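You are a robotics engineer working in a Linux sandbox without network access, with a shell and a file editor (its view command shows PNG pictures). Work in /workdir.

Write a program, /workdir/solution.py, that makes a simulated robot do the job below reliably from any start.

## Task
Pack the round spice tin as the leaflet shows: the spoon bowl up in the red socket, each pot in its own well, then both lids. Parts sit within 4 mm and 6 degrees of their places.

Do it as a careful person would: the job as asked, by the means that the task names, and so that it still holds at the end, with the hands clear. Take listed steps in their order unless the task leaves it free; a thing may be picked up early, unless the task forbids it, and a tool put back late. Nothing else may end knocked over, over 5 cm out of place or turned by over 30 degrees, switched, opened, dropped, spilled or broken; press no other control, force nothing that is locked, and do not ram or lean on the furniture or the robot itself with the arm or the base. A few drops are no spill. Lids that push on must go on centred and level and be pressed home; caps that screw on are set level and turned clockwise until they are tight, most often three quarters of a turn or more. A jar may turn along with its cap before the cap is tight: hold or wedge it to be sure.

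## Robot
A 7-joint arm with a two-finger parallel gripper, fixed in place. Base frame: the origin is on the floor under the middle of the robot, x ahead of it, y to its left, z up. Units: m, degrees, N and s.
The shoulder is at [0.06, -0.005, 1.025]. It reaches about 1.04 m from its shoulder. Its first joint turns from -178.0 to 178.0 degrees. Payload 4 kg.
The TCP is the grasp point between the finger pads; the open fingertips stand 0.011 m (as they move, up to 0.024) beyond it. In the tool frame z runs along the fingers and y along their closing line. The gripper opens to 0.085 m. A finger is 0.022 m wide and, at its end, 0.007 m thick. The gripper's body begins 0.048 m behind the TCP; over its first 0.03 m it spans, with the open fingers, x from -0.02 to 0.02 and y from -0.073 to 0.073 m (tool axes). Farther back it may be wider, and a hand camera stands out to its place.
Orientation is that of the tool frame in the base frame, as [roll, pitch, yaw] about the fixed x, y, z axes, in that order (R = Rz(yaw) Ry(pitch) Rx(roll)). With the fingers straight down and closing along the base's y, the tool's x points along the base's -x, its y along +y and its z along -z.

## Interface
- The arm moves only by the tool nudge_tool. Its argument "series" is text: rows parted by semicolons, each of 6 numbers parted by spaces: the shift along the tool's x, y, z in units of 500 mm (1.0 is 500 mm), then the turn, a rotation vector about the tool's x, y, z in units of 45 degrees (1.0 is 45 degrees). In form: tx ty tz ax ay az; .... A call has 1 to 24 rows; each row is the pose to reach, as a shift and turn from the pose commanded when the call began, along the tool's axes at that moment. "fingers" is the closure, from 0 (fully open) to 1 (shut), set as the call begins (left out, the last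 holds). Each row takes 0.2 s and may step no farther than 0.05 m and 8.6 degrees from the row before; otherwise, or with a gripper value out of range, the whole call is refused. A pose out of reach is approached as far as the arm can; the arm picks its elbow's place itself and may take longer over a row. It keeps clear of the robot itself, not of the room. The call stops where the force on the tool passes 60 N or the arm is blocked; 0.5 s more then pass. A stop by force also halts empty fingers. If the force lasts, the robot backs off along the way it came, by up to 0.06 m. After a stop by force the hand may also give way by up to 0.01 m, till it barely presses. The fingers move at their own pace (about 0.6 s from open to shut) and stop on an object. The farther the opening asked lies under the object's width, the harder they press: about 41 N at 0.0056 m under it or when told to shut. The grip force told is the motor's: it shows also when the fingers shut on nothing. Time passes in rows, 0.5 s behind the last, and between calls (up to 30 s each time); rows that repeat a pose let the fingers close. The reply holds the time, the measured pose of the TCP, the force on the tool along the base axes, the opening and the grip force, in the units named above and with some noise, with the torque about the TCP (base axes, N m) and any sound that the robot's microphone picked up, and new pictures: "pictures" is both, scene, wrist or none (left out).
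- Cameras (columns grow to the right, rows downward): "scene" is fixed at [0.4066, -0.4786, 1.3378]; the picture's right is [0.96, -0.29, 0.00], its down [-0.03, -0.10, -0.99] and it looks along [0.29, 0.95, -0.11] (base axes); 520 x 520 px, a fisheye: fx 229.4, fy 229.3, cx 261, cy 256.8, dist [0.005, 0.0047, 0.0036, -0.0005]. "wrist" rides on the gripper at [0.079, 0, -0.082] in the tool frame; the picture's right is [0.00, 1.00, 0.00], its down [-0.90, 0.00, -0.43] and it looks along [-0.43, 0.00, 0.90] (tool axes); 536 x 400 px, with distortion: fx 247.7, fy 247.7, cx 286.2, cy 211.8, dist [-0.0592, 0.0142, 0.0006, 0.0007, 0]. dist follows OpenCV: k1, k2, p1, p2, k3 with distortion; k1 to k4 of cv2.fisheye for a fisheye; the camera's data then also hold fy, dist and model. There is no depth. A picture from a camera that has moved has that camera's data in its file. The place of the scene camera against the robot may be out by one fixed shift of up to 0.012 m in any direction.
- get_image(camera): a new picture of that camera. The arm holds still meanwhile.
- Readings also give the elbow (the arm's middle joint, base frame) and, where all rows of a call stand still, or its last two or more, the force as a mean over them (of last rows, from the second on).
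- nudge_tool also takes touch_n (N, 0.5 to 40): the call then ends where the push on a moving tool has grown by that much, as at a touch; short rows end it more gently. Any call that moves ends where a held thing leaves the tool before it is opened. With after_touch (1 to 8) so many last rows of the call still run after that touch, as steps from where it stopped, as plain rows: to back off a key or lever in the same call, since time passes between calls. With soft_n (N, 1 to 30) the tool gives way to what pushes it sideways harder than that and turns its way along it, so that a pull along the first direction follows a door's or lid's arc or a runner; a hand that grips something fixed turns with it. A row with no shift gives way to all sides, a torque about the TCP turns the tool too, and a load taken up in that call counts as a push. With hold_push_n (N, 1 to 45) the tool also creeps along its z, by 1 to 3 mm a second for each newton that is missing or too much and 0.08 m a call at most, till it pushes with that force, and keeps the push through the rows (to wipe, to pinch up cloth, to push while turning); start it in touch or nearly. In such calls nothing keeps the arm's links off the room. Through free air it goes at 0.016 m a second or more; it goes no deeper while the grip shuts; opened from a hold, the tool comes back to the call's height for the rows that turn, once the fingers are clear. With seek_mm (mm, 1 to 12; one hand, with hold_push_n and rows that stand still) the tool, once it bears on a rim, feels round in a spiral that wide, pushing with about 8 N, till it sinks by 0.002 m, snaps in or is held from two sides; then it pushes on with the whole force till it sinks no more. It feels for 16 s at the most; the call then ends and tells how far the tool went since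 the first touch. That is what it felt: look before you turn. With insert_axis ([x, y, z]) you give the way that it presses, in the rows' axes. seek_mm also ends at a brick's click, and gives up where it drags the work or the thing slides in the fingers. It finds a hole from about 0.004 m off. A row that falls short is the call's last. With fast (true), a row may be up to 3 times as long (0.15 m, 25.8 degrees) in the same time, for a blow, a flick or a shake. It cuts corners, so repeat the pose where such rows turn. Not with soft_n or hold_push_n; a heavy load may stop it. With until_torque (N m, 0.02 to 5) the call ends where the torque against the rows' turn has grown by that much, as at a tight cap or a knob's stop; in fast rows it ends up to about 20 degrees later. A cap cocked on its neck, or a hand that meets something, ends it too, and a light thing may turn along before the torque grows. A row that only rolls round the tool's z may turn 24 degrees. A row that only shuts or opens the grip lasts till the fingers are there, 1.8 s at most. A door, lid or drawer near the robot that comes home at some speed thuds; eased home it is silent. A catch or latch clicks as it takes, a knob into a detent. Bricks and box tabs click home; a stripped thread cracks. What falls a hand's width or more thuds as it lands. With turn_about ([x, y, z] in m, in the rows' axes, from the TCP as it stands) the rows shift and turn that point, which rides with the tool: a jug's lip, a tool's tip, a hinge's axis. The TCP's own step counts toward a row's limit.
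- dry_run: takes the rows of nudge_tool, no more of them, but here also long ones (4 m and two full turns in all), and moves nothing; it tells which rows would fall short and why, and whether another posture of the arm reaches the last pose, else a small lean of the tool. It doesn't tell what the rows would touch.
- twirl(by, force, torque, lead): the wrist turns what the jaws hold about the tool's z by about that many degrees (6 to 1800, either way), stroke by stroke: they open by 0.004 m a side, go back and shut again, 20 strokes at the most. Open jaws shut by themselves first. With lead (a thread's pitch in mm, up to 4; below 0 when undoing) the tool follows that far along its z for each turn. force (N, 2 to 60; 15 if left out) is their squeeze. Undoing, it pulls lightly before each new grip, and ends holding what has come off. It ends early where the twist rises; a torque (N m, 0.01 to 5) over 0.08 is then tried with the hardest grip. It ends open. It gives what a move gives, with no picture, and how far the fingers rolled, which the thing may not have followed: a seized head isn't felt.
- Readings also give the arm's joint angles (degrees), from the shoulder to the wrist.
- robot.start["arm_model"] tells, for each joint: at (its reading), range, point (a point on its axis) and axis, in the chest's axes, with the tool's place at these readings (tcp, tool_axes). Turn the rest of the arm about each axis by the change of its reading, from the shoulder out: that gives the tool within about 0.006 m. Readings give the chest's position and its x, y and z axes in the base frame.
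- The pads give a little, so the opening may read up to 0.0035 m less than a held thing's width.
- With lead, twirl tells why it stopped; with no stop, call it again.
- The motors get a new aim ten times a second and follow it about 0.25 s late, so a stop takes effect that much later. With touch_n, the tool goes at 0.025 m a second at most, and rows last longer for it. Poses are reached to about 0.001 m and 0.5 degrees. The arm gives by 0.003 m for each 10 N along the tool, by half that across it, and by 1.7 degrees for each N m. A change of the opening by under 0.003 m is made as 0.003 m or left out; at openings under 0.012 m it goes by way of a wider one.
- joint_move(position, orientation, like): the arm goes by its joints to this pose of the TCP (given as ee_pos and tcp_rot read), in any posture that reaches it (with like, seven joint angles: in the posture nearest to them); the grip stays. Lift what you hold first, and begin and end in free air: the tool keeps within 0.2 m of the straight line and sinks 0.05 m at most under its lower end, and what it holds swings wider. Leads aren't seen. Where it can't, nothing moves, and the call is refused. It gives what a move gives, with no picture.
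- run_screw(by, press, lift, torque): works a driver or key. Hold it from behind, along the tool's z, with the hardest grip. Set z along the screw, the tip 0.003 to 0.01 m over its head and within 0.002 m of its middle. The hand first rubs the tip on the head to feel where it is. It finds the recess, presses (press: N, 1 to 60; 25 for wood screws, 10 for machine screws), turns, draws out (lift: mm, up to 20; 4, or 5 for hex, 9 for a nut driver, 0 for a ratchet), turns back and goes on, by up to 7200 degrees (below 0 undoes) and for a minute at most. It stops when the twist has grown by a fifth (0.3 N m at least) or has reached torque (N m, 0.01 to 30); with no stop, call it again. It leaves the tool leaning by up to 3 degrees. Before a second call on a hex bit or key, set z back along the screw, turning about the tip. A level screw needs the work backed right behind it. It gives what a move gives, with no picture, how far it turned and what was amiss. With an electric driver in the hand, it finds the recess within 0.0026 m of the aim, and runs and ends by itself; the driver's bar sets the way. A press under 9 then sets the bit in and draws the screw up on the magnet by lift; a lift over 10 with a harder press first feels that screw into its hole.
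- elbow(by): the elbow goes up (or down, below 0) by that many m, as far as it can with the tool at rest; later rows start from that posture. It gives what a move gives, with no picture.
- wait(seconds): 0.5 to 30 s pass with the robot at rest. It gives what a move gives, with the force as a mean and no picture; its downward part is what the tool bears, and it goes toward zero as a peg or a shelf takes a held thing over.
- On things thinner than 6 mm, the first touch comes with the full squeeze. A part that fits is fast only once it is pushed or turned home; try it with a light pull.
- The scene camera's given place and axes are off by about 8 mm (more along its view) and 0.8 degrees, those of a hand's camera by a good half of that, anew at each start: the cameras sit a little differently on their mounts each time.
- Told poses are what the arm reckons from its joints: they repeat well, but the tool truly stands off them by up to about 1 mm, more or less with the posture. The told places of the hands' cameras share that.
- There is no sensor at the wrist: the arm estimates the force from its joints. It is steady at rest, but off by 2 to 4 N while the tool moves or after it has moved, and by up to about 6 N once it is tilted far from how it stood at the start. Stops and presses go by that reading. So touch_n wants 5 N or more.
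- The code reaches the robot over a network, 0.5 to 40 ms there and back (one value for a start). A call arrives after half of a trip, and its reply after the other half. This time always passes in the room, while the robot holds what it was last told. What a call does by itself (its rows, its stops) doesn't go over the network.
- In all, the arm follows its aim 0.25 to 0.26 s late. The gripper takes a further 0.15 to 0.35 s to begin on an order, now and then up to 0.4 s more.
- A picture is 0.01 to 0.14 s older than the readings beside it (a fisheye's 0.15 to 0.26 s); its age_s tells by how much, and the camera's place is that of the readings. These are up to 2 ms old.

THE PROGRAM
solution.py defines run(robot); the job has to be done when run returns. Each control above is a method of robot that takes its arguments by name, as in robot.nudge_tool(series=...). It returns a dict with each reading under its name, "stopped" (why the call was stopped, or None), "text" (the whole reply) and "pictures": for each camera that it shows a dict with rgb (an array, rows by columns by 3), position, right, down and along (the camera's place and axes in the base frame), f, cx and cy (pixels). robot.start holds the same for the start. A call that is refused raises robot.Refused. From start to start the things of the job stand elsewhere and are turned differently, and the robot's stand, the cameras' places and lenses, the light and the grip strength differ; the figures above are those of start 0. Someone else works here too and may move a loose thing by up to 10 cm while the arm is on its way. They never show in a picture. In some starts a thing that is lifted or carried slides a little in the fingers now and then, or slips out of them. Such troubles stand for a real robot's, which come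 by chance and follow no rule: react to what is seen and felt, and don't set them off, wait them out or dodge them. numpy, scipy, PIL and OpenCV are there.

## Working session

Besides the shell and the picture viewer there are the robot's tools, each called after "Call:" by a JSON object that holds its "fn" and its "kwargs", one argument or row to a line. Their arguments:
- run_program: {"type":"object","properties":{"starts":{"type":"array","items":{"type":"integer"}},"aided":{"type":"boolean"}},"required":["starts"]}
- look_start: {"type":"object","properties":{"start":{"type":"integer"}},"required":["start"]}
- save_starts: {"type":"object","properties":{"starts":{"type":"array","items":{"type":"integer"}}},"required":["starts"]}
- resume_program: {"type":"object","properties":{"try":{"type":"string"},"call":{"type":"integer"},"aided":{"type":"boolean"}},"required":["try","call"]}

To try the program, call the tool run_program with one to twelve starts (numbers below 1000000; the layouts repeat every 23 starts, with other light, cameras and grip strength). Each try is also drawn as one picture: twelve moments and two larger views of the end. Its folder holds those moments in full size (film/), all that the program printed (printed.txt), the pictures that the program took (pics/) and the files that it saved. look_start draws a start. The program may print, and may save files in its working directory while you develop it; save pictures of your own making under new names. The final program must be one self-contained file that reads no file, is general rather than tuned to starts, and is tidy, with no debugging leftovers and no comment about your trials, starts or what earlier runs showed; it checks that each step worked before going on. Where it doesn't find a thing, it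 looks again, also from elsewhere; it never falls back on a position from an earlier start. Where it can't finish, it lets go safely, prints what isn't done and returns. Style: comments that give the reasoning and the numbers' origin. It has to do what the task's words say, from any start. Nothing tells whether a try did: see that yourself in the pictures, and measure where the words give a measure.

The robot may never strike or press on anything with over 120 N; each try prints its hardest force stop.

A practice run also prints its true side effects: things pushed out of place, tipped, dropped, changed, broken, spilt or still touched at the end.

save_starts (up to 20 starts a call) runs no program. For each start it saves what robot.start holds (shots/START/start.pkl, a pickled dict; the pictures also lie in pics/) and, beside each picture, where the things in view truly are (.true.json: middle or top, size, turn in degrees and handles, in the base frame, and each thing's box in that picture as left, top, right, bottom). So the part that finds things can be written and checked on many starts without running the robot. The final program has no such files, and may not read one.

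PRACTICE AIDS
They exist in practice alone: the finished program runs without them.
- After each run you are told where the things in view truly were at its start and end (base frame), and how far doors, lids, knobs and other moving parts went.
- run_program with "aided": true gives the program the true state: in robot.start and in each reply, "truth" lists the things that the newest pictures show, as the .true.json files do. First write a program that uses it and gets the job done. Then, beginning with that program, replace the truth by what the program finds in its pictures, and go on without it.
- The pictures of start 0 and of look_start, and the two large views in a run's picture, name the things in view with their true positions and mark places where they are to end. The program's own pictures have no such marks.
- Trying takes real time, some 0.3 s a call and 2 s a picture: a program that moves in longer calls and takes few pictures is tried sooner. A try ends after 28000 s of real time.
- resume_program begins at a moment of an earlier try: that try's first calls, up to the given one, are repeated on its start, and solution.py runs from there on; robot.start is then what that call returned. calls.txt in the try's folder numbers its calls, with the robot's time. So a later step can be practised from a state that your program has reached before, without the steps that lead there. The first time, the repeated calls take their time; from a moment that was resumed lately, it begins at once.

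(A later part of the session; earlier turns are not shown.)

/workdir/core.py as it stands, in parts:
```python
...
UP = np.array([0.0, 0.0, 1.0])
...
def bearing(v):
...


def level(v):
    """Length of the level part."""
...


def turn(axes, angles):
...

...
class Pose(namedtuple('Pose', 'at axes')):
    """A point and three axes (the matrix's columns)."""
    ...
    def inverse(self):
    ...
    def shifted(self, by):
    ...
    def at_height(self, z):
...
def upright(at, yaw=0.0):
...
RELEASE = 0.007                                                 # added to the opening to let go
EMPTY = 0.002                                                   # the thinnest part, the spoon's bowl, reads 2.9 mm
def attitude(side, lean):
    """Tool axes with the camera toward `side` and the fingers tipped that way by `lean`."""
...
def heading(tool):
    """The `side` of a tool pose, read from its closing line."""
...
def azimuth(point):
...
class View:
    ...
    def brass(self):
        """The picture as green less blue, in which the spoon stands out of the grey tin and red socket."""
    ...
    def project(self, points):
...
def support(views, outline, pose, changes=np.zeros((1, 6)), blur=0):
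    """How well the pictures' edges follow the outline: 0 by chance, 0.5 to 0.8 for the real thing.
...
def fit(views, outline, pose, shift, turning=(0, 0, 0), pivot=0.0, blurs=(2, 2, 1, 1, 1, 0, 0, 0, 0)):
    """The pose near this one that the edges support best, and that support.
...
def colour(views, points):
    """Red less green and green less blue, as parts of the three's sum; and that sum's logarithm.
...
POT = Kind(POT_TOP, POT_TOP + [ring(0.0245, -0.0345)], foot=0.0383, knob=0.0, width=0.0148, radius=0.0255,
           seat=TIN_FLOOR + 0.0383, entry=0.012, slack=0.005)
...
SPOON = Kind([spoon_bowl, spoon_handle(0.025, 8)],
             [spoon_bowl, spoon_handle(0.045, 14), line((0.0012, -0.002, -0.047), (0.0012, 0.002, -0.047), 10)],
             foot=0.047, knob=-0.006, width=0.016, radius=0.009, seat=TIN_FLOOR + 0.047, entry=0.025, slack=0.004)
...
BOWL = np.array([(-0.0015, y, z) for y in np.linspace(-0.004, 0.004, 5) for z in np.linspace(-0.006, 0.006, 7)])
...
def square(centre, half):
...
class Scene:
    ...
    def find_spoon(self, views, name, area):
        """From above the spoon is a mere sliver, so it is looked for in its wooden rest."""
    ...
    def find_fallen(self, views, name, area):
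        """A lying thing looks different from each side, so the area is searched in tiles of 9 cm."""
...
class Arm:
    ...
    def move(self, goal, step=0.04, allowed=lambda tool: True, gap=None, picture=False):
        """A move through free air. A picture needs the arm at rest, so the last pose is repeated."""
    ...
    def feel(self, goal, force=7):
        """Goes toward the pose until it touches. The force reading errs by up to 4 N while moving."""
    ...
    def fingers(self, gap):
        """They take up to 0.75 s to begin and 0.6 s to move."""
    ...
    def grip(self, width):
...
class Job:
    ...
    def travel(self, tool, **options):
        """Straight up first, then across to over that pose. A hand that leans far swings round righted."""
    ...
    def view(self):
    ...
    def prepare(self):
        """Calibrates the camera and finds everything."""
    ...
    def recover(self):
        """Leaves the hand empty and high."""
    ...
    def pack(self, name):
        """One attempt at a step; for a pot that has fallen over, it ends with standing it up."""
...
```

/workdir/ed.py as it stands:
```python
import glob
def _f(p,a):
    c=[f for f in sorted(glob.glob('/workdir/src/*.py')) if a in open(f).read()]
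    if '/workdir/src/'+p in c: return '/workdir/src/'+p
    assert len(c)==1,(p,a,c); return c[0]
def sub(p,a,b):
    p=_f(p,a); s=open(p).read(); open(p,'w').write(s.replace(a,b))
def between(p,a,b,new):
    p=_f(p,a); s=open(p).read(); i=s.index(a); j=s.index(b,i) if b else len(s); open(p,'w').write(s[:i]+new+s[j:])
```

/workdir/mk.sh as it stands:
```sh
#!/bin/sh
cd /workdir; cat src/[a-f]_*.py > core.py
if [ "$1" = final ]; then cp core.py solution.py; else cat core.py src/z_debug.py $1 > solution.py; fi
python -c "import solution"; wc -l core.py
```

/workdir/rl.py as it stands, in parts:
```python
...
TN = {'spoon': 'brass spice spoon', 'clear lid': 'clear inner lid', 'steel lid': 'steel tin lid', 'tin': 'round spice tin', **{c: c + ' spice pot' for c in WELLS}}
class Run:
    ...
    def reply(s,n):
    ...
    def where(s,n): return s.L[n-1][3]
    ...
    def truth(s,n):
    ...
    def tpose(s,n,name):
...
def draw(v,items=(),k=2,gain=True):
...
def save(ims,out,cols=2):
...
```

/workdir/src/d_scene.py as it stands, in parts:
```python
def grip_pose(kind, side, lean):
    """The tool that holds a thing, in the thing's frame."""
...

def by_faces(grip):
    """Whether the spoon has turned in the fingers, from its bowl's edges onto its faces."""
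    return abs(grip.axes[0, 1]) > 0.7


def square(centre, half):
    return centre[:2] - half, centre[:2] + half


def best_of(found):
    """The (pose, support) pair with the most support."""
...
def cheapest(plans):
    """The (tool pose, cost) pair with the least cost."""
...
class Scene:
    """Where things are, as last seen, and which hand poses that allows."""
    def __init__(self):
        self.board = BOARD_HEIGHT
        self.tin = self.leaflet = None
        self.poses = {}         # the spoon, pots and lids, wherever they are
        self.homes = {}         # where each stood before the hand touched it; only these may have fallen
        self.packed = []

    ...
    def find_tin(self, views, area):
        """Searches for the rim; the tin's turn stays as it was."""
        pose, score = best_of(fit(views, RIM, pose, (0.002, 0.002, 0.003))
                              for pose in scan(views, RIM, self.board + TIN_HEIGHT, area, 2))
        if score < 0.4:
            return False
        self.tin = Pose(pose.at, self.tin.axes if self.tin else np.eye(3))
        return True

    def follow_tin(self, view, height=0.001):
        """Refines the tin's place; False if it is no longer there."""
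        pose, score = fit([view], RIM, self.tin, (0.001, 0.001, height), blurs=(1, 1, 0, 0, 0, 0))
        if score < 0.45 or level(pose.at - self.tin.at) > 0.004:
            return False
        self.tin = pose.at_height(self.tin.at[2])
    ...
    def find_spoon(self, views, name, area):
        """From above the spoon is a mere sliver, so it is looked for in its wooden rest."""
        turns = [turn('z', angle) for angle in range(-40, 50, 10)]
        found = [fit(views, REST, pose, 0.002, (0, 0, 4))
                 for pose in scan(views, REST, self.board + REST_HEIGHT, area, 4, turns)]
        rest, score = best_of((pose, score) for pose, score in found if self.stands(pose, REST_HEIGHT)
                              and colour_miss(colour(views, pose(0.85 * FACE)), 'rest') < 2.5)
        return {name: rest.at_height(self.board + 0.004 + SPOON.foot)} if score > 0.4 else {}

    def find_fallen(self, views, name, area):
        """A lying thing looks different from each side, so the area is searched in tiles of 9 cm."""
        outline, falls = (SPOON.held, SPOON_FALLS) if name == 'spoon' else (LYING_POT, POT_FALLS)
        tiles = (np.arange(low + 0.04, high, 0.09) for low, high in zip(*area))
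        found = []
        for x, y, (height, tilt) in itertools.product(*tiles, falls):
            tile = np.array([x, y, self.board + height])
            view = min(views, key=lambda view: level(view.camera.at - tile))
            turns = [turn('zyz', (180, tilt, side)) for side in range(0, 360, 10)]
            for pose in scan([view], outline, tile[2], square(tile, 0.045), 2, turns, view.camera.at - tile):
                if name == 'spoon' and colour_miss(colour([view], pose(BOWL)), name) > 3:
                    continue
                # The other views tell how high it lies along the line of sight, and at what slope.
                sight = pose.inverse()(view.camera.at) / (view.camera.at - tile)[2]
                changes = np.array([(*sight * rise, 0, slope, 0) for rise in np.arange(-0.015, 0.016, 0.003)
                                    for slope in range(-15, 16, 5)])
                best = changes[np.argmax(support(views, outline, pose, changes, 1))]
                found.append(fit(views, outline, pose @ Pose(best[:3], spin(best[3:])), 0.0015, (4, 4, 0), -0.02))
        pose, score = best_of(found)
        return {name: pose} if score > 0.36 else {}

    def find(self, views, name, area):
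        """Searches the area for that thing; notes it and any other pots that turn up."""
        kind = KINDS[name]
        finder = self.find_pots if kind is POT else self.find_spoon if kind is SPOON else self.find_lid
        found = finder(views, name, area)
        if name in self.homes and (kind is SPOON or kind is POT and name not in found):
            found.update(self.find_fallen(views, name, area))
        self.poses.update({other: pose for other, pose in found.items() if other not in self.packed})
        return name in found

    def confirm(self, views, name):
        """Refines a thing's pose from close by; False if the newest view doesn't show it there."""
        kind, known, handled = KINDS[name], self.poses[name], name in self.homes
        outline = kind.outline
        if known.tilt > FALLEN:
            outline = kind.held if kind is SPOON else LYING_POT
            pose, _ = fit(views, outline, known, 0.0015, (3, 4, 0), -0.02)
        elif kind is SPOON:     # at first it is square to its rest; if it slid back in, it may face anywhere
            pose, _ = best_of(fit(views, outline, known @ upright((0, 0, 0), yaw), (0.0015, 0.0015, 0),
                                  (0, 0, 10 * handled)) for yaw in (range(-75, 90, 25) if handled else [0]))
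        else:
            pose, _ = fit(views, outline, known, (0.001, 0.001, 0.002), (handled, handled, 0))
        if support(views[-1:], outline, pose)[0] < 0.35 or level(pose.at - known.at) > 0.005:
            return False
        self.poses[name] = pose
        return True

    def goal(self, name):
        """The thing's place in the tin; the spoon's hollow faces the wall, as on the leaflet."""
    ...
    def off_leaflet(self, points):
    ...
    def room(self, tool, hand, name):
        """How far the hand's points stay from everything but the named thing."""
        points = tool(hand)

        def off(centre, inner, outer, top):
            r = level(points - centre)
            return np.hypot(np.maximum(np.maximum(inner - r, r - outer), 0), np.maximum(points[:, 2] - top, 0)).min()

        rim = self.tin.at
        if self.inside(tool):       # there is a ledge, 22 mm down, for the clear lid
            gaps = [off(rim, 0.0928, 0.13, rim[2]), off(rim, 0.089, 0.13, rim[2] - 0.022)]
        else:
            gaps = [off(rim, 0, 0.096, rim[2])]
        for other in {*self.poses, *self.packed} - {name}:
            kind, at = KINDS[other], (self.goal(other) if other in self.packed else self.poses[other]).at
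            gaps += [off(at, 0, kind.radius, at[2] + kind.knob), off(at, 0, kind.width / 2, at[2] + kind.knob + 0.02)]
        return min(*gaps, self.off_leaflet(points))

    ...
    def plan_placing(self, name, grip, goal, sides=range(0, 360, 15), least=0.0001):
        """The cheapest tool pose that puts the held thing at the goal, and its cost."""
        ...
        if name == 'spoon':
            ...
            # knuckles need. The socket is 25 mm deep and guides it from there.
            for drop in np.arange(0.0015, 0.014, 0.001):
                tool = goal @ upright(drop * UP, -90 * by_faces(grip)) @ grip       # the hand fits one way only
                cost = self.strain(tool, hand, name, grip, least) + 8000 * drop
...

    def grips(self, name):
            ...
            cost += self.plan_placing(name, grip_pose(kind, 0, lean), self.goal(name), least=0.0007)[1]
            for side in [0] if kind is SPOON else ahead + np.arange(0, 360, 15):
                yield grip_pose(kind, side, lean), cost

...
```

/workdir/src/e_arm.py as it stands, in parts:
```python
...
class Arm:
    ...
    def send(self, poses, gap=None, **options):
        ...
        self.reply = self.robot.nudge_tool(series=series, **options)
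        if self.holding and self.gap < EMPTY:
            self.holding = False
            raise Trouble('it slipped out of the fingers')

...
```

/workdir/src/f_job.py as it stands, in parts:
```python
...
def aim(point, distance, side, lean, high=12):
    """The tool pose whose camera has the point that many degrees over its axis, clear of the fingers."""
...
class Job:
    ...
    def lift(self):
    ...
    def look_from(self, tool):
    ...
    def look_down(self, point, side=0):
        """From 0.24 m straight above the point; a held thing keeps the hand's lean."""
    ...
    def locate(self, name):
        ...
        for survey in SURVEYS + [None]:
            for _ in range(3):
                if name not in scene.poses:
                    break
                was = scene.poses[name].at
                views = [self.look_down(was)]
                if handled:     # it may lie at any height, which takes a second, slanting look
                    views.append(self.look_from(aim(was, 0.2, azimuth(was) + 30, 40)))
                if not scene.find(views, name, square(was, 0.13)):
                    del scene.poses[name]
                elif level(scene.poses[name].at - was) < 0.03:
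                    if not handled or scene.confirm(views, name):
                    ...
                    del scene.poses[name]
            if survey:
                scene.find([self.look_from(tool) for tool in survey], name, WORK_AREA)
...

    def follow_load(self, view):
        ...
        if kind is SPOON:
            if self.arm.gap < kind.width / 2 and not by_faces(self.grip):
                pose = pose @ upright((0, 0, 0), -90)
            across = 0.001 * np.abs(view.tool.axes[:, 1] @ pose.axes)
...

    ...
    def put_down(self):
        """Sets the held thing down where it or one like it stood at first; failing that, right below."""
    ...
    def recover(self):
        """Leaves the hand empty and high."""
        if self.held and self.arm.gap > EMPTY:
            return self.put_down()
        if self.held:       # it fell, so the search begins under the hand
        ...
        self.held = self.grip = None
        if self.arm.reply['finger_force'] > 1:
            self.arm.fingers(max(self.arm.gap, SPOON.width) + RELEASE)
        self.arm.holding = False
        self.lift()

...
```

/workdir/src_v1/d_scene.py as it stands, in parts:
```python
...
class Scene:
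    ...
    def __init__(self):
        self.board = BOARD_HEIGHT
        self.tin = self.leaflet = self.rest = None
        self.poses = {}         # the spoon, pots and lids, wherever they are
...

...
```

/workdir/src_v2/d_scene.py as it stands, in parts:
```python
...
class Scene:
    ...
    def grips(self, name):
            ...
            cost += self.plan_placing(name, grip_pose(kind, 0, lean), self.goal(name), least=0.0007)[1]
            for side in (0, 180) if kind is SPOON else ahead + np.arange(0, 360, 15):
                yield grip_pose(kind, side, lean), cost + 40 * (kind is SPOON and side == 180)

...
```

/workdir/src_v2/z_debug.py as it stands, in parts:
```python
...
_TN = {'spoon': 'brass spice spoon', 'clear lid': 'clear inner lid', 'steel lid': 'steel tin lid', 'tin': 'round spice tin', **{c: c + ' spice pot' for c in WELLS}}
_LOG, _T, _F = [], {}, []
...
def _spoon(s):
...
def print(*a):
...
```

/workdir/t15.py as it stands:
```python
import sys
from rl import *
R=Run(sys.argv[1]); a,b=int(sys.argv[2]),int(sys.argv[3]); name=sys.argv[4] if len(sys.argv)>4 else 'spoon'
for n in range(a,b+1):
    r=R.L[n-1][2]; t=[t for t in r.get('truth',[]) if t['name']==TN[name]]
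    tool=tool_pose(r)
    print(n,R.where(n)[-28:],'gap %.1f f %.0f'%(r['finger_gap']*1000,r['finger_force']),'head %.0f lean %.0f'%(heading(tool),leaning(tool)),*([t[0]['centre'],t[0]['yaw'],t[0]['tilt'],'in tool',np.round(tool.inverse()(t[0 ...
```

```bash
cd /workdir && cat > x_spoon.py <<'EOF'
def _until(job, name, n=5):
    for k in range(n):
        try:
            job.pack(name)
            if name in job.scene.packed: return k + 1
        except Trouble as e:
            print(name, e)
            try: job.recover()
            except Trouble as e: print('recover', e); job.recover()
    return 0
def _run(robot):
    job = Job(robot); job.prepare(); sc = job.scene
    rng = np.random.default_rng(int(robot.start['ee_pos'][0] * 1e4))
    flip = int(robot.start['ee_pos'][1] * 1e4) % 2
    old = Scene.confirm
    def conf(s, v, n):
        r = old(s, v, n)
        if n not in s.homes and flip: s.homes[n] = s.poses[n]; s.poses[n] = s.poses[n] @ upright((0, 0, 0), 45)
        return r
    Scene.confirm = conf
    for k in range(5):
        n = _until(job, 'spoon', 4)
        print('RES', k, 'flip' * flip * (k == 0), 'attempts', n, _spoon(job), 'tin', _T[_TN['tin']]['centre'][:2])
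        if not n or k == 4: break
        sc.packed.clear()
        tool = cheapest(sc.plan_placing('spoon', grip_pose(SPOON, 0, lean), sc.goal('spoon')) for lean in (-10, -5, 0))[0]
        job.travel(tool, gap=0.023); job.arm.feel(tool, 10); job.arm.fingers(0)
        job.held, job.grip = 'spoon', sc.goal('spoon').inverse() @ job.arm.tool
        home = sc.homes['spoon'].shifted(np.r_[rng.normal(0, 0.002, 2), 0.018 + rng.uniform(0.005, 0.03)])
        t = Pose(home.at, attitude(rng.uniform(-30, 30), 0) @ job.grip.axes.T) @ job.grip
        job.travel(t); job.arm.move(t, allowed=reachable); job.arm.fingers(0.03); job.arm.fingers(0); job.recover()
        print('fell', _T[_TN['spoon']]['centre'], _T[_TN['spoon']]['tilt'])
EOF
python - <<'EOF'
from ed import *
sub('d_scene.py',"return {name: pose} if score > 0.36 else {}","return {name: pose} if score > 0.4 else {}")
EOF
./mk.sh x_spoon.py
```

```text
1312 core.py
```

Call:
{"fn": "run_program", "kwargs": {
  "starts": [2,9,13,17],
  "aided": true
}}

```text
start 2: the program ran to its end; ended at 98 s after 33 calls; force stops 0; side effects: none; picture: runs/017_start2/film.png
truly, at the start (base frame, m): round spice tin middle [0.53, 0.195, 0.832], turned 86.0 degrees; white spice pot middle [0.642, 0.329, 0.816], turned -90.0 degrees; yellow spice pot middle [0.518, 0.022, 0.816], turned -90.0 degrees; red spice pot middle [0.498, 0.406, 0.816], turned -90.0 degrees; green spice pot middle [0.494, 0.329, 0.816], turned -90.0 degrees; brown spice pot middle [0.638, 0.406, 0.816], turned -90.0 degrees; black spice pot middle [0.568, 0.324, 0.816], turned -90.0 degrees; orange spice pot middle [0.568, 0.401, 0.816], turned -90.0 degrees; brass spice spoon middle [0.618, 0.021, 0.822], turned -90.0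 degrees; clear inner lid middle [0.568, 0.554, 0.798], turned -90.0 degrees; steel tin lid middle [0.525, -0.15, 0.807], turned -157.0 degrees; long blue board middle [0.568, 0.194, 0.784], turned -90.0 degrees
truly, at the end (base frame, m): round spice tin middle [0.53, 0.195, 0.832], turned 86.0 degrees; white spice pot middle [0.642, 0.329, 0.816], turned -90.0 degrees; yellow spice pot middle [0.518, 0.022, 0.816], turned -90.0 degrees; red spice pot middle [0.498, 0.406, 0.816], turned -90.0 degrees; green spice pot middle [0.494, 0.329, 0.816], turned -90.0 degrees; brown spice pot middle [0.638, 0.406, 0.816], turned -90.0 degrees; black spice pot middle [0.568, 0.324, 0.816], turned -90.0 degrees; orange spice pot middle [0.568, 0.401, 0.816], turned -90.0 degrees; brass spice spoon middle [0.609, 0.191, 0.822], turned 3.0 degrees; clear inner lid middle [0.568, 0.554, 0.798], turned -90.0 degrees; steel tin lid middle [0.525, -0.15, 0.807], turned -157.0 degrees; long blue board middle [0.568, 0.194, 0.784], turned -90.0 degrees; spoon rest middle [0.619, 0.021, 0.8], turned -91.0 degrees; foil sachet middle [0.809, 0.11, 0.784], turned -99.0 degrees; spice leaflet middle [0.78, 0.39, 0.913], turned -90.0 degrees; teaspoon middle [0.795, -0.01, 0.787], turned -8.0 degrees
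[29] RES 0 flip attempts 1 x 1.4 y -0.9 tilt 4 yaw -90 tin [0.53, 0.195]
[33] Traceback (most recent call last):
  File "solution.py", line 1370, in run
    try: _run(_Rob(robot))
         ~~~~^^^^^^^^^^^^^
  File "solution.py", line 1405, in _run
    job.travel(t); job.arm.move(t, allowed=reachable); job.arm.fingers(0.03); job.arm.fingers(0); job.recover()
    ~~~~~~~~~~^^^
  File "solution.py", line 958, in travel
    self.lift()
    ~~~~~~~~~^^
  File "solution.py", line 954, in lift
    self.arm.move(high, step=0.02, allowed=reachable)
    ~~~~~~~~~~~~~^^^^^^^^^^^^^^^^^^^^^^^^^^^^^^^^^^^^
  File "solution.py", line 887, in move
    raise Trouble('the arm was stopped: %s' % self.reply['stopped'])
<run_path>.Trouble: the arm was stopped: stopped in row 5: the held thing left the tool; the commanded pose is now the measured one

start 9: the program ran to its end; ended at 214 s after 78 calls; force stops 0; side effects: none; picture: runs/017_start9/film.png
truly, at the start (base frame, m): round spice tin middle [0.568, 0.174, 0.832], turned -90.0 degrees; white spice pot middle [0.642, 0.329, 0.816], turned -90.0 degrees; yellow spice pot middle [0.518, 0.022, 0.816], turned -90.0 degrees; red spice pot middle [0.474, 0.432, 0.816], turned -170.0 degrees; green spice pot middle [0.471, 0.324, 0.816], turned -81.0 degrees; brown spice pot middle [0.638, 0.406, 0.816], turned -90.0 degrees; black spice pot middle [0.724, 0.069, 0.807], turned -159.0 degrees; orange spice pot middle [0.568, 0.401, 0.816], turned -90.0 degrees; clear inner lid middle [0.568, 0.554, 0.798], turned -90.0 degrees; steel tin lid middle [0.552, -0.219, 0.807], turned -92.0 degrees; long blue board middle [0.568, 0.194, 0.784], turned -90.0 degrees; spoon rest middle [0.618, 0.022, 0.8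], turned -90.0 degrees
truly, at the end (base frame, m): round spice tin middle [0.562, 0.204, 0.832], turned -90.0 degrees; yellow spice pot middle [0.518, 0.022, 0.816], turned -90.0 degrees; black spice pot middle [0.724, 0.069, 0.807], turned -159.0 degrees; brass spice spoon middle [0.589, -0.025, 0.791], turned 34.0 degrees; steel tin lid middle [0.552, -0.219, 0.807], turned -92.0 degrees; spoon rest middle [0.621, 0.022, 0.8], turned -92.0 degrees; long blue board middle [0.568, 0.194, 0.784], turned -90.0 degrees; teaspoon middle [0.795, -0.01, 0.787], turned -8.0 degrees; sponge middle [0.78, -0.16, 0.796]; foil sachet middle [0.809, 0.11, 0.784], turned -99.0 degrees; tear strip middle [0.849, 0.103, 0.784], turned -99.0 degrees; dial middle [0.93, -0.135, 0.828], turned to 0.0 degrees (shut 0.0, open 355.0); sugar bowl lid middle [0.955, 0.045, 0.856], turned -70.0 degrees; kitchen timer middle [0.93, -0.135, 0.797], turned -90.0 degrees; sugar bowl middle [0.955, 0.045, 0.812], turned -70.0 degrees; spice leaflet middle [0.78, 0.39, 0.913], turned -90.0 degrees
truly, parts that move: dial turns from 0 (shut) to 355 (open) degrees: 0 at the start, 0 to 0 on the way, 0 at the end
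[30] RES 0 flip attempts 1 x 2.5 y 2.2 tilt 5 yaw -89 tin [0.563, 0.204]
[40] fell [0.589, -0.025, 0.791] 88
[50] spoon the fingers met something on the way down
[59] spoon the fingers met something on the way down
[68] spoon the fingers met something on the way down
[77] spoon the fingers met something on the way down
[78] RES 1  attempts 0 x -104.2 y 230.2 tilt 88 yaw 124 tin [0.562, 0.204]

start 13: the program ran to its end; ended at 171 s after 52 calls; force stops 0; side effects: none; picture: runs/017_start13/film.png
truly, at the start (base frame, m): round spice tin middle [0.568, 0.224, 0.832], turned -90.0 degrees; white spice pot middle [0.642, 0.379, 0.816], turned -90.0 degrees; yellow spice pot middle [0.673, 0.087, 0.816], turned 7.0 degrees; red spice pot middle [0.471, 0.454, 0.816], turned 60.0 degrees; green spice pot middle [0.47, 0.365, 0.816], turned -176.0 degrees; brown spice pot middle [0.638, 0.456, 0.816], turned -90.0 degrees; black spice pot middle [0.568, 0.374, 0.816], turned -90.0 degrees; orange spice pot middle [0.568, 0.451, 0.816], turned -90.0 degrees; brass spice spoon middle [0.618, 0.071, 0.822], turned -90.0 degrees; clear inner lid middle [0.568, 0.604, 0.798], turned -90.0 degrees; steel tin lid middle [0.529, -0.095, 0.807], turned 129.0 degrees
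truly, at the end (base frame, m): round spice tin middle [0.568, 0.224, 0.832], turned -90.0 degrees; white spice pot middle [0.642, 0.379, 0.816], turned -90.0 degrees; red spice pot middle [0.471, 0.454, 0.816], turned 60.0 degrees; green spice pot middle [0.47, 0.365, 0.816], turned -176.0 degrees; brown spice pot middle [0.638, 0.456, 0.816], turned -90.0 degrees; black spice pot middle [0.568, 0.374, 0.816], turned -90.0 degrees; orange spice pot middle [0.568, 0.451, 0.816], turned -90.0 degrees; clear inner lid middle [0.568, 0.604, 0.798], turned -90.0 degrees; steel tin lid middle [0.529, -0.095, 0.807], turned 129.0 degrees; long blue board middle [0.568, 0.244, 0.784], turned -90.0 degrees; spoon rest middle [0.618, 0.072, 0.8], turned -90.0 degrees; foil sachet middle [0.809, 0.16, 0.784], turned -99.0 degrees; spice leaflet middle [0.78, 0.44, 0.913], turned -90.0 degrees
[29] RES 0  attempts 1 x 0.8 y -0.9 tilt 0 yaw 0 tin [0.568, 0.224]
[39] fell [0.613, 0.07, 0.821] 16
[46] spoon there is no way there
[48] spoon there is no way there
[50] spoon there is no way there
[52] spoon there is no way there
[52] RES 1  attempts 0 x -123.1 y 152.6 tilt 16 yaw 1 tin [0.568, 0.224]

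start 17: the program ran to its end; ended at 143 s after 34 calls; force stops 0; side effects: none; picture: runs/017_start17/film.png
truly, at the start (base frame, m): round spice tin middle [0.618, 0.024, 0.832], turned -90.0 degrees; white spice pot middle [0.692, 0.179, 0.816], turned -90.0 degrees; yellow spice pot middle [0.521, -0.133, 0.816], turned 140.0 degrees; red spice pot middle [0.548, 0.256, 0.816], turned -90.0 degrees; green spice pot middle [0.544, 0.179, 0.816], turned -90.0 degrees; brown spice pot middle [0.688, 0.256, 0.816], turned -90.0 degrees; black spice pot middle [0.618, 0.174, 0.816], turned -90.0 degrees; orange spice pot middle [0.618, 0.251, 0.816], turned -90.0 degrees; brass spice spoon middle [0.668, -0.129, 0.822], turned -90.0 degrees; clear inner lid middle [0.606, 0.432, 0.798], turned -177.0 degrees; steel tin lid middle [0.591, -0.299, 0.807], turned 178.0 degrees; long blue board middle [0.618, 0.044, 0.784], turned -90.0 degrees; spoon rest middle [0.668, -0.128, 0.8], turned -90.0 degrees
truly, at the end (base frame, m): round spice tin middle [0.618, 0.024, 0.832], turned -90.0 degrees; white spice pot middle [0.692, 0.179, 0.816], turned -90.0 degrees; yellow spice pot middle [0.521, -0.133, 0.816], turned 140.0 degrees; red spice pot middle [0.548, 0.256, 0.816], turned -90.0 degrees; green spice pot middle [0.544, 0.179, 0.816], turned -90.0 degrees; brown spice pot middle [0.688, 0.256, 0.816], turned -90.0 degrees; black spice pot middle [0.618, 0.174, 0.816], turned -90.0 degrees; orange spice pot middle [0.618, 0.251, 0.816], turned -90.0 degrees; clear inner lid middle [0.606, 0.432, 0.798], turned -177.0 degrees; steel tin lid middle [0.591, -0.299, 0.807], turned 178.0 degrees; long blue board middle [0.618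, 0.044, 0.784], turned -90.0 degrees; spoon rest middle [0.669, -0.129, 0.8], turned -90.0 degrees; spice leaflet middle [0.83, 0.24, 0.913], turned -90.0 degrees; teaspoon middle [0.845, -0.16, 0.787], turned -8.0 degrees
truly, parts that move: kettle switch turns from 0 (shut) to 14 (open) degrees: -0 at the start, -0 to -0 on the way, -0 at the end; dial turns from 0 (shut) to 355 (open) degrees: 0 at the start, 0 to 0 on the way, 0 at the end
[19] spoon it slipped out of the fingers
[30] spoon there is no way there
[32] spoon there is no way there
[34] spoon there is no way there
[34] RES 0 flip attempts 0 x -129.3 y 153.7 tilt 3 yaw -50 tin [0.618, 0.024]
```

```bash
cd /workdir && grep -vE "^ +fit" runs/017_start13/full.txt | tail -22 | cut -c1-150; grep -vE "^ +fit" runs/017_start17/full.txt | sed -n '/^19 /,/^32 /p' | cut -c1-150; sed -n '/^43 /,/^51 /p' runs/017_start9/full.txt | cut -c1-150; python t15.py 017_start2 31 33
```

```text
   find_fallen spoon [232.  784.2 -10.9] tilt 39/16
   find spoon True [232.  784.2 -10.9] tilt 39/16
PRINT spoon there is no way there
47 _until>settle_spoon>locate_tin>look_down>move t150.2 [0.5158, 0.2005, 0.9466] gap85.2 F[-1.9, -1.2, -0.4]   PIC
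   orient_tin True [-0.1 -1.2 -0.5] tilt 0/0 yaw -90.1/-90.0
48 _until>settle_spoon>move t152.3 [0.497, 0.2229, 0.9224] gap85.2 F[-0.7, -1.0, 0.2]   PIC
   follow_tin True [-0.  -1.5 -0.5] tilt 0/0
   settle_spoon False x -123.2 y 152.5 tilt 16 yaw 1
PRINT spoon there is no way there
49 _until>settle_spoon>locate_tin>look_down>move t159.4 [0.5169, 0.1993, 0.9463] gap85.2 F[-2.8, -0.7, -0.7]   PIC
   orient_tin True [-0.2 -1.2 -0.5] tilt 0/0 yaw -90.0/-90.0
50 _until>settle_spoon>move t161.5 [0.4978, 0.2227, 0.9221] gap85.2 F[-0.7, -1.5, -0.1]   PIC
   follow_tin True [-0.  -1.1 -0.5] tilt 0/0
   settle_spoon False x -123.0 y 152.9 tilt 16 yaw 1
PRINT spoon there is no way there
51 _until>settle_spoon>locate_tin>look_down>move t168.6 [0.517, 0.2003, 0.9467] gap85.2 F[-1.7, 0.7, -2.5]   PIC
   orient_tin True [-0.  -1.1 -0.4] tilt 0/0 yaw -90.1/-90.0
52 _until>settle_spoon>move t170.7 [0.4975, 0.2231, 0.9218] gap85.2 F[-1.8, -1.3, -1.1]   PIC
   follow_tin True [ 0.1 -1.4 -0.4] tilt 0/0
   settle_spoon False x -123.1 y 152.6 tilt 16 yaw 1
PRINT spoon there is no way there
PRINT RES 1  attempts 0 x -123.1 y 152.6 tilt 16 yaw 1 tin [0.568, 0.224]
19 _until>pick>lift>move t58.6 [0.6744, -0.1236, 0.9285] gap0.0 F[0.5, 0.7, 0.5] stopped in row 5: the held thing left the tool; the commanded pose is
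PRINT spoon it slipped out of the fingers
20 _until>recover>fingers t60.5 [0.6743, -0.1235, 0.9283] gap22.7 F[-1.2, 0.7, -2.7]   
21 _until>settle_spoon>locate_tin>look_down>move t62.8 [0.5623, 0.0208, 0.9472] gap85.2 F[0.3, 0.5, -0.9]   PIC
   orient_tin True [-0.2  0.1 -0.6] tilt 0/0 yaw -90.0/-90.0
22 _until>settle_spoon>move t64.5 [0.5474, 0.0239, 0.9223] gap85.2 F[2.6, 2.6, 0.9]   PIC
   follow_tin True [-0.2 -0.2 -0.6] tilt 0/0
   settle_spoon False x -129.0 y 153.8 tilt 3 yaw -50
23 _until>pick>locate>look_down>move t66.5 [0.6187, -0.1139, 0.9807] gap85.2 F[-0.9, 0.7, 0.0]   PIC
24 _until>pick>locate>move t68.8 [0.5836, -0.1543, 0.9217] gap85.2 F[-0.7, 1.0, -0.9]   PIC
   find_fallen spoon None
   find spoon True [ 0.2  1.3 -0.1] tilt 0/3
   confirm spoon False [ 0.2  1.3 -0.1] tilt 0/3
25 _until>pick>locate>move t76.3 [0.5201, -0.1495, 1.1402] gap85.2 F[-1.6, -1.8, -0.9]   PIC
26 _until>pick>locate>move t78.7 [0.5191, 0.1198, 1.1391] gap85.2 F[0.7, 0.6, -1.0]   PIC
27 _until>pick>locate>move t81.2 [0.5203, 0.4196, 1.1401] gap85.2 F[-2.1, 0.1, 0.3]   PIC
   find_fallen spoon [ 163.4 -425.6  -13.2] tilt 40/3
   find spoon True [ 163.4 -425.6  -13.2] tilt 40/3
28 _until>pick>locate>look_down>move t116.2 [0.713, -0.375, 0.9858] gap85.2 F[-0.5, -0.2, 1.2]   
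29 _until>pick>locate>look_down>move t118.0 [0.6771, -0.4351, 0.9637] gap85.2 F[-0.9, -0.5, 1.6]   PIC
30 _until>pick>locate>move t120.2 [0.7374, -0.5357, 0.922] gap85.2 F[-1.7, 1.1, -1.3]   PIC
   find_fallen spoon [ 224.8 -465.4  -14.4] tilt 29/3
   find spoon True [ 224.8 -465.4  -14.4] tilt 29/3
PRINT spoon there is no way there
31 _until>settle_spoon>locate_tin>look_down>move t135.2 [0.5625, 0.0212, 0.9477] gap85.2 F[-0.1, -0.5, -0.5]   PIC
   orient_tin True [-0.1 -0.6 -0.2] tilt 0/0 yaw -90.0/-90.0
32 _until>settle_spoon>move t136.9 [0.5478, 0.0238, 0.9224] gap85.2 F[1.0, 0.9, 0.3]   PIC
43 _until>pick>locate>look_down>move t107.4 [0.5706, 0.0176, 0.9843] gap85.3 F[-1.3, -0.6, 1.3]   PIC
44 _until>pick>locate>move t109.8 [0.5454, -0.0313, 0.9241] gap85.3 F[0.3, 0.7, 0.9]   PIC
   find_fallen spoon [-0.7  0.9  0.8] tilt 90/88
   find spoon True [-0.7  0.9  0.8] tilt 90/88
45 _until>pick>locate>look_down>move t117.6 [0.522, -0.0085, 0.9339] gap85.3 F[-0.4, -0.4, 1.3]   PIC
46 _until>pick>locate>move t120.1 [0.4949, -0.0573, 0.9236] gap85.3 F[0.1, 1.1, 1.3]   PIC
   find_fallen spoon [-0.5  1.5  2.5] tilt 92/88
   find spoon True [-0.5  1.5  2.5] tilt 92/88
      fit confirm 0.59 [ 1.  -0.2  0. ] [ 0.5  1.3 -0. ]
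   confirm spoon True [-0.6  1.5  3.1] tilt 91/88
   plan_grasp spoon lean 91 twist 123 gap 0.038
47 _until>pick>move t128.9 [0.5755, -0.0024, 0.967] gap37.5 F[-0.5, 0.0, 1.0]   
48 _until>pick>move t130.8 [0.5743, -0.0035, 0.8574] gap37.5 F[0.8, 1.2, 0.9]   PIC
      fit confirm 0.61 [ 1.2 -0.1 -0.4] [ 0.7  4.7 -0. ]
   confirm spoon True [-0.4  1.2  2.8] tilt 86/88
49 _until>pick>move t131.8 [0.5767, -0.0047, 0.8526] gap37.5 F[-0.3, 1.1, 0.5]   
50 _until>pick>feel t134.4 [0.5766, -0.005, 0.8345] gap37.5 F[-0.7, 0.9, 1.5] stopped in row 10: the force on the tool changed by as much as was asked
PRINT spoon the fingers met something on the way down
51 _until>recover>lift>move t136.1 [0.576, -0.0053, 0.9232] gap37.5 F[-1.0, -0.2, 0.0]   
31 feel gap 22.9 f 0 head 177 lean -10 [0.609, 0.19, 0.822] -4.0 4 in tool [-3.3 -0.9 35.1]
32 fingers gap 4.7 f 27 head 177 lean -10 [0.609, 0.191, 0.822] -4.0 4 in tool [-3.2  0.1 35.1]
33 lift>move gap 0.0 f 24 head 177 lean -10 [0.609, 0.191, 0.822] 3.0 2 in tool [  9.6  -0.  103.6]
```

```bash
cd /workdir && for s in 17 9 2; do python t15.py 017_start$s 16 21; done; python - <<'EOF'
from rl import *
for r,n in (('017_start17',19),('017_start2',33),('015_start13',50),('015_start17',20),('014_start13',0),('014_start4',0),('014_start6',0)):
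    R=Run(r)
    for k,l in enumerate(R.L):
        if k+1==n or (not n and l[2].get('stopped') and 'left' in l[2]['stopped']): print(r,k+1,l[3][-30:],len(l[1]['series'].split(';')),'rows',l[2]['stopped'],l[2].get('sound'),'dz %.3f dt %.1f'%(l[2]['ee_pos'][2]-R.L[k-1][2]['ee_pos'][2],l[2]['time_s']-R.L[k-1][2]['time_s']),'lifts so far',sum('pick>lift' in m[3] for m in R.L[:k+1]))
EOF
```

```text
16 _until>pick>move gap 38.4 f 0 head 45 lean -10 [0.668, -0.129, 0.822] -90.0 2 in tool [ 2.6  0.1 56.6]
17 _until>pick>feel gap 38.4 f 0 head 45 lean -10 [0.668, -0.129, 0.822] -90.0 2 in tool [-2.  -0.2 32.8]
18 _until>pick>grip>fingers gap 4.8 f 40 head 45 lean -10 [0.668, -0.129, 0.822] -135.0 2 in tool [-2.  -0.2 32.9]
19 _until>pick>lift>move gap 0.0 f 34 head 45 lean -10 [0.669, -0.13, 0.822] -140.0 3 in tool [  9.9  -0.  106.4]
20 _until>recover>fingers gap 22.7 f 0 head 45 lean -10 [0.669, -0.13, 0.822] -140.0 3 in tool [  9.9   0.1 106.2]
21 on>locate_tin>look_down>move gap 85.2 f 0 head 3 lean 13 [0.669, -0.13, 0.822] -140.0 3 in tool [ 67.2 156.8 143.9]
16 _until>pick>move gap 38.4 f 0 head -0 lean -10 [0.618, 0.021, 0.822] -90.0 2 in tool [ 2.6  2.8 65.9]
17 _until>pick>move gap 38.4 f 0 head 45 lean -10 [0.618, 0.021, 0.822] -90.0 2 in tool [-0.  -0.7 58.5]
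18 _until>pick>feel gap 38.4 f 0 head 45 lean -10 [0.618, 0.021, 0.822] -90.0 2 in tool [-3.3  0.2 35. ]
19 _until>pick>grip>fingers gap 4.7 f 40 head 45 lean -10 [0.618, 0.021, 0.822] -135.0 3 in tool [-3.4  0.  35.1]
20 _until>pick>lift>move gap 4.7 f 41 head 45 lean -10 [0.619, 0.021, 0.926] -135.0 3 in tool [-3.   0.3 34.8]
21 _until>place>line_up>move gap 4.7 f 40 head 1 lean -10 [0.482, 0.204, 0.927] -180.0 3 in tool [-2.9  0.3 34.6]
16 _until>pick>move gap 38.4 f 0 head 45 lean -10 [0.618, 0.021, 0.822] -90.0 2 in tool [ 1.4 -1.3 58. ]
17 _until>pick>feel gap 38.4 f 0 head 45 lean -10 [0.618, 0.021, 0.822] -90.0 2 in tool [-2.5 -0.6 33. ]
18 _until>pick>grip>fingers gap 4.7 f 27 head 45 lean -10 [0.618, 0.02, 0.822] -135.0 4 in tool [-3.2  0.1 33. ]
19 _until>pick>lift>move gap 4.7 f 27 head 45 lean -10 [0.618, 0.02, 0.926] -135.0 4 in tool [-3.   0.2 33.3]
20 _until>place>line_up>move gap 4.7 f 27 head 177 lean -11 [0.609, 0.191, 0.926] -4.0 3 in tool [-2.8  0.1 32.9]
21 _until>place>move gap 4.7 f 26 head 177 lean -6 [0.607, 0.191, 0.924] -4.0 8 in tool [-2.5  0.1 32.5]
017_start17 19 _until>pick>lift>move 7 rows stopped in row 5: the held thing left the tool; the commanded pose is now the measured one None dz 0.074 dt 1.3 lifts so far 1
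017_start2 33 lift>move 7 rows stopped in row 5: the held thing left the tool; the commanded pose is now the measured one None dz 0.070 dt 1.4 lifts so far 1
015_start13 50 pick>lift>move 7 rows stopped in row 7: the held thing left the tool; the commanded pose is now the measured one None dz 0.105 dt 1.9 lifts so far 3
015_start17 20 place>line_up>move 7 rows None None dz -0.001 dt 1.9 lifts so far 1
014_start4 51 pick>lift>move 7 rows stopped in row 4: the held thing left the tool; the commanded pose is now the measured one None dz 0.068 dt 1.2 lifts so far 3
014_start6 155 pick>lift>move 7 rows stopped in row 4: the held thing left the tool; the commanded pose is now the measured one None dz 0.066 dt 1.3 lifts so far 10
```

```bash
cd /workdir && cat > t22.py <<'EOF'
from rl import *
import core
ims=[]
for name,n in (('017_start17',24),('017_start13',None),('017_start17',30)):
    R=Run(name); n=n or next(n for n in R.pics if R.where(n).endswith('pick>locate>move')); i=R.pics.index(n); V=[R.view(R.pics[i-1]),R.view(n)]; sc=Scene(); sc.tin=R.tpose(n,'tin'); S=[]; t=R.truth(n)[TN['spoon']]
    f=sc.find_spoon(V,'spoon',square(V[0].camera.at,0.13))
    if f:
        k=f['spoon']
        for W,lab in ((V,'rgb'),([v.brass() for v in V],'brass')):
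            S=[fit(W,SPOON.outline,k@upright((0,0,0),yaw),(0.0007,0.0007,0),(2,8,10),-0.035) for yaw in range(-180,180,30)]
            S.sort(key=lambda p:-p[1]); print(name,n,lab,'true',t['yaw']+90,t['tilt'],*['%.2f y%.0f t%.0f %s;'%(s,bearing(p.axes[:,0]),p.tilt,np.round((p((0,0,-0.018))-t['centre'])*1000)) for p,s in S[:4]])
            if lab=='rgb': B=S[0][0]
        ol=SPOON.outline
    else:
        B=sc.find_fallen(V,'spoon',square(V[0].camera.at,0.13))['spoon']; ol=SPOON.held; print([support([v],ol,B) for v in V],colour(V,B(BOWL)))
    for v in V:
        u=v.project(B.at).astype(int); im=draw(v,[(ol,B)],4); ims.append(im[max(0,4*u[1]-150):4*u[1]+150,max(0,4*u[0]-120):4*u[0]+120])
save(ims,'v/a.png',6)
EOF
python t22.py
```

```text
017_start17 24 rgb true -50.0 3 0.31 y132 t3 [-1.  2.  0.]; 0.30 y137 t2 [-1.  3.  0.]; 0.27 y-46 t4 [-1. -1.  0.]; 0.26 y-29 t1 [-0.  2.  0.];
017_start17 24 brass true -50.0 3 0.30 y-12 t0 [2. 1. 0.]; 0.28 y-52 t0 [1. 1. 0.]; 0.27 y34 t0 [1. 1. 0.]; 0.27 y-171 t0 [1. 1. 0.];
017_start13 43 rgb true 1.0 16 0.24 y-110 t9 [1. 2. 1.]; 0.21 y67 t6 [1. 3. 1.]; 0.20 y-118 t10 [0. 2. 1.]; 0.20 y-83 t9 [5. 3. 1.];
017_start13 43 brass true 1.0 16 0.21 y-159 t3 [ 5. -1.  1.]; 0.18 y-90 t8 [4. 3. 1.]; 0.17 y-141 t5 [ 5. -1.  1.]; 0.17 y46 t3 [ 5. -1.  1.];
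[array([0.46]), array([0.42])] [ 0.13  0.21 -0.35]
```

View /workdir/v/a.png

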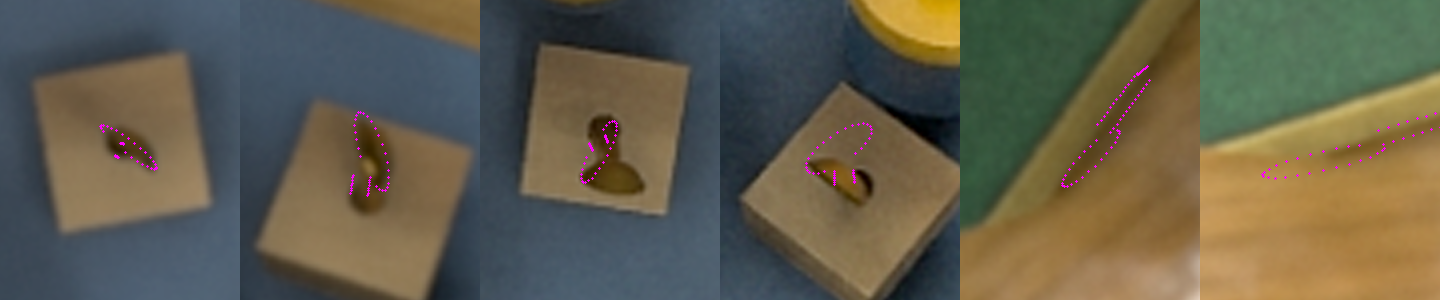

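```bash
cd /workdir && python - <<'EOF'
from ed import *
sub('e_arm.py',"""        if self.holding and self.gap < EMPTY:
""","""        if self.holding and (self.gap < EMPTY or 'left the tool' in (self.reply['stopped'] or '')):
""")
sub('d_scene.py',"self.tin = self.leaflet = None","self.tin = self.leaflet = self.rest = None")
sub('d_scene.py',"""        return {name: rest.at_height(self.board + 0.004 + SPOON.foot)} if score > 0.4 else {}
""","""        if score < 0.4:
            return {}
        self.rest, pose = rest, rest.at_height(self.board + 0.004 + SPOON.foot)
        if name in self.homes:      # at first it is square to the rest; if it slid back in, it may face anywhere
            hole = upright((0, 0, -0.038))
            pose, score = best_of(fit(views, SPOON.outline, pose @ Pose(hole.at, turn('yz', angles)) @ hole.inverse(),
                                      (0.0007, 0.0007, 0), (3, 5, 10), hole.at[2])
                                  for angles in itertools.product((-9, 9), range(0, 360, 30)))
        return {name: pose} if score >= 0.4 else {}
""")
sub('d_scene.py',"if name in self.homes and (kind is SPOON or kind is POT and name not in found):","if name in self.homes and name not in found and 'lid' not in name:")
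between('d_scene.py',"        elif kind is SPOON:     # at first","        else:\n            pose, _ = fit(views, outline, known, (0.001",'''        elif kind is SPOON:
            pose, _ = fit(views, outline, known, (0.0015, 0.0015, 0), (2 * handled,) * 3)
''')
sub('d_scene.py',"""        return min(*gaps, self.off_leaflet(points))""","""        if self.rest:
            q = self.rest.inverse()(points)
            gaps.append(np.linalg.norm(np.maximum(np.c_[np.abs(q[:, :2]) - 0.02, q[:, 2]], 0), axis=1).min())
        return min(*gaps, self.off_leaflet(points))""")
sub('d_scene.py',"""            for drop in np.arange(0.0015, 0.014, 0.001):
                tool = goal @ upright(drop * UP, -90 * by_faces(grip)) @ grip       # the hand fits one way only""",
"""            # The hand fits in one way only, even if the spoon has turned in it.
            for drop in np.arange(0.0015, 0.014, 0.001):
                tool = goal @ upright(drop * UP, -90 * round(heading(grip) / 90)) @ grip""")
between('d_scene.py',"def by_faces(grip):","def square(","")
sub('f_job.py',"""            if self.arm.gap < kind.width / 2 and not by_faces(self.grip):
""","""            if self.arm.gap < kind.width / 2 and abs(self.grip.axes[1, 1]) > 0.7:     # it has turned onto its faces
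""")
sub('d_scene.py',"""            for side in [0] if kind is SPOON else ahead + np.arange(0, 360, 15):
                yield grip_pose(kind, side, lean), cost""","""            for side in (0, 180) if kind is SPOON else ahead + np.arange(0, 360, 15):
                yield grip_pose(kind, side, lean), cost + 100 * (kind is SPOON and side == 180)""")
between('f_job.py',"            for _ in range(3):\n                if name not in scene.poses:","            if survey:",'''            for _ in range(3):
                if name not in scene.poses:
                    break
                was = scene.poses.pop(name).at
                views = [self.look_down(was)]
                if handled:     # it may lie at any height and slope, which only slanting looks show
                    views += [self.look_from(aim(was, 0.2, azimuth(was) + side, -25, 8)) for side in (-135, 135)]
                if scene.find(views, name, square(was, 0.13)) and level(scene.poses[name].at - was) < 0.03:
                    return views
''')
sub('f_job.py',"""        if self.held and self.arm.gap > EMPTY:
            return self.put_down()""","""        if self.held and self.arm.holding:
            return self.put_down()""")
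sub('f_job.py',"""        self.arm.holding = False
        self.lift()""","""        self.lift()""")
sub('f_job.py',"""        if self.arm.reply['finger_force'] > 1:
            self.arm.fingers(max(self.arm.gap, SPOON.width) + RELEASE)""","""        if self.arm.reply['finger_force'] > 1:
            self.arm.fingers(max(self.arm.gap, SPOON.width) + RELEASE)""")
EOF
sed -i 's/job.travel(tool, gap=0.023); job.arm.feel(tool, 10); job.arm.fingers(0)/job.travel(tool, gap=0.023); job.arm.feel(tool, 10); job.arm.fingers(0); job.arm.holding = False/; s/^    flip = .*/    flip = 0/' x_spoon.py
./mk.sh x_spoon.py; python t7.py | awk '{print $2,$3,$4}' | sort | uniq -c
```

```text
1313 core.py
     16 L-10 drop 1.5
      7 L0 drop 4.5
```

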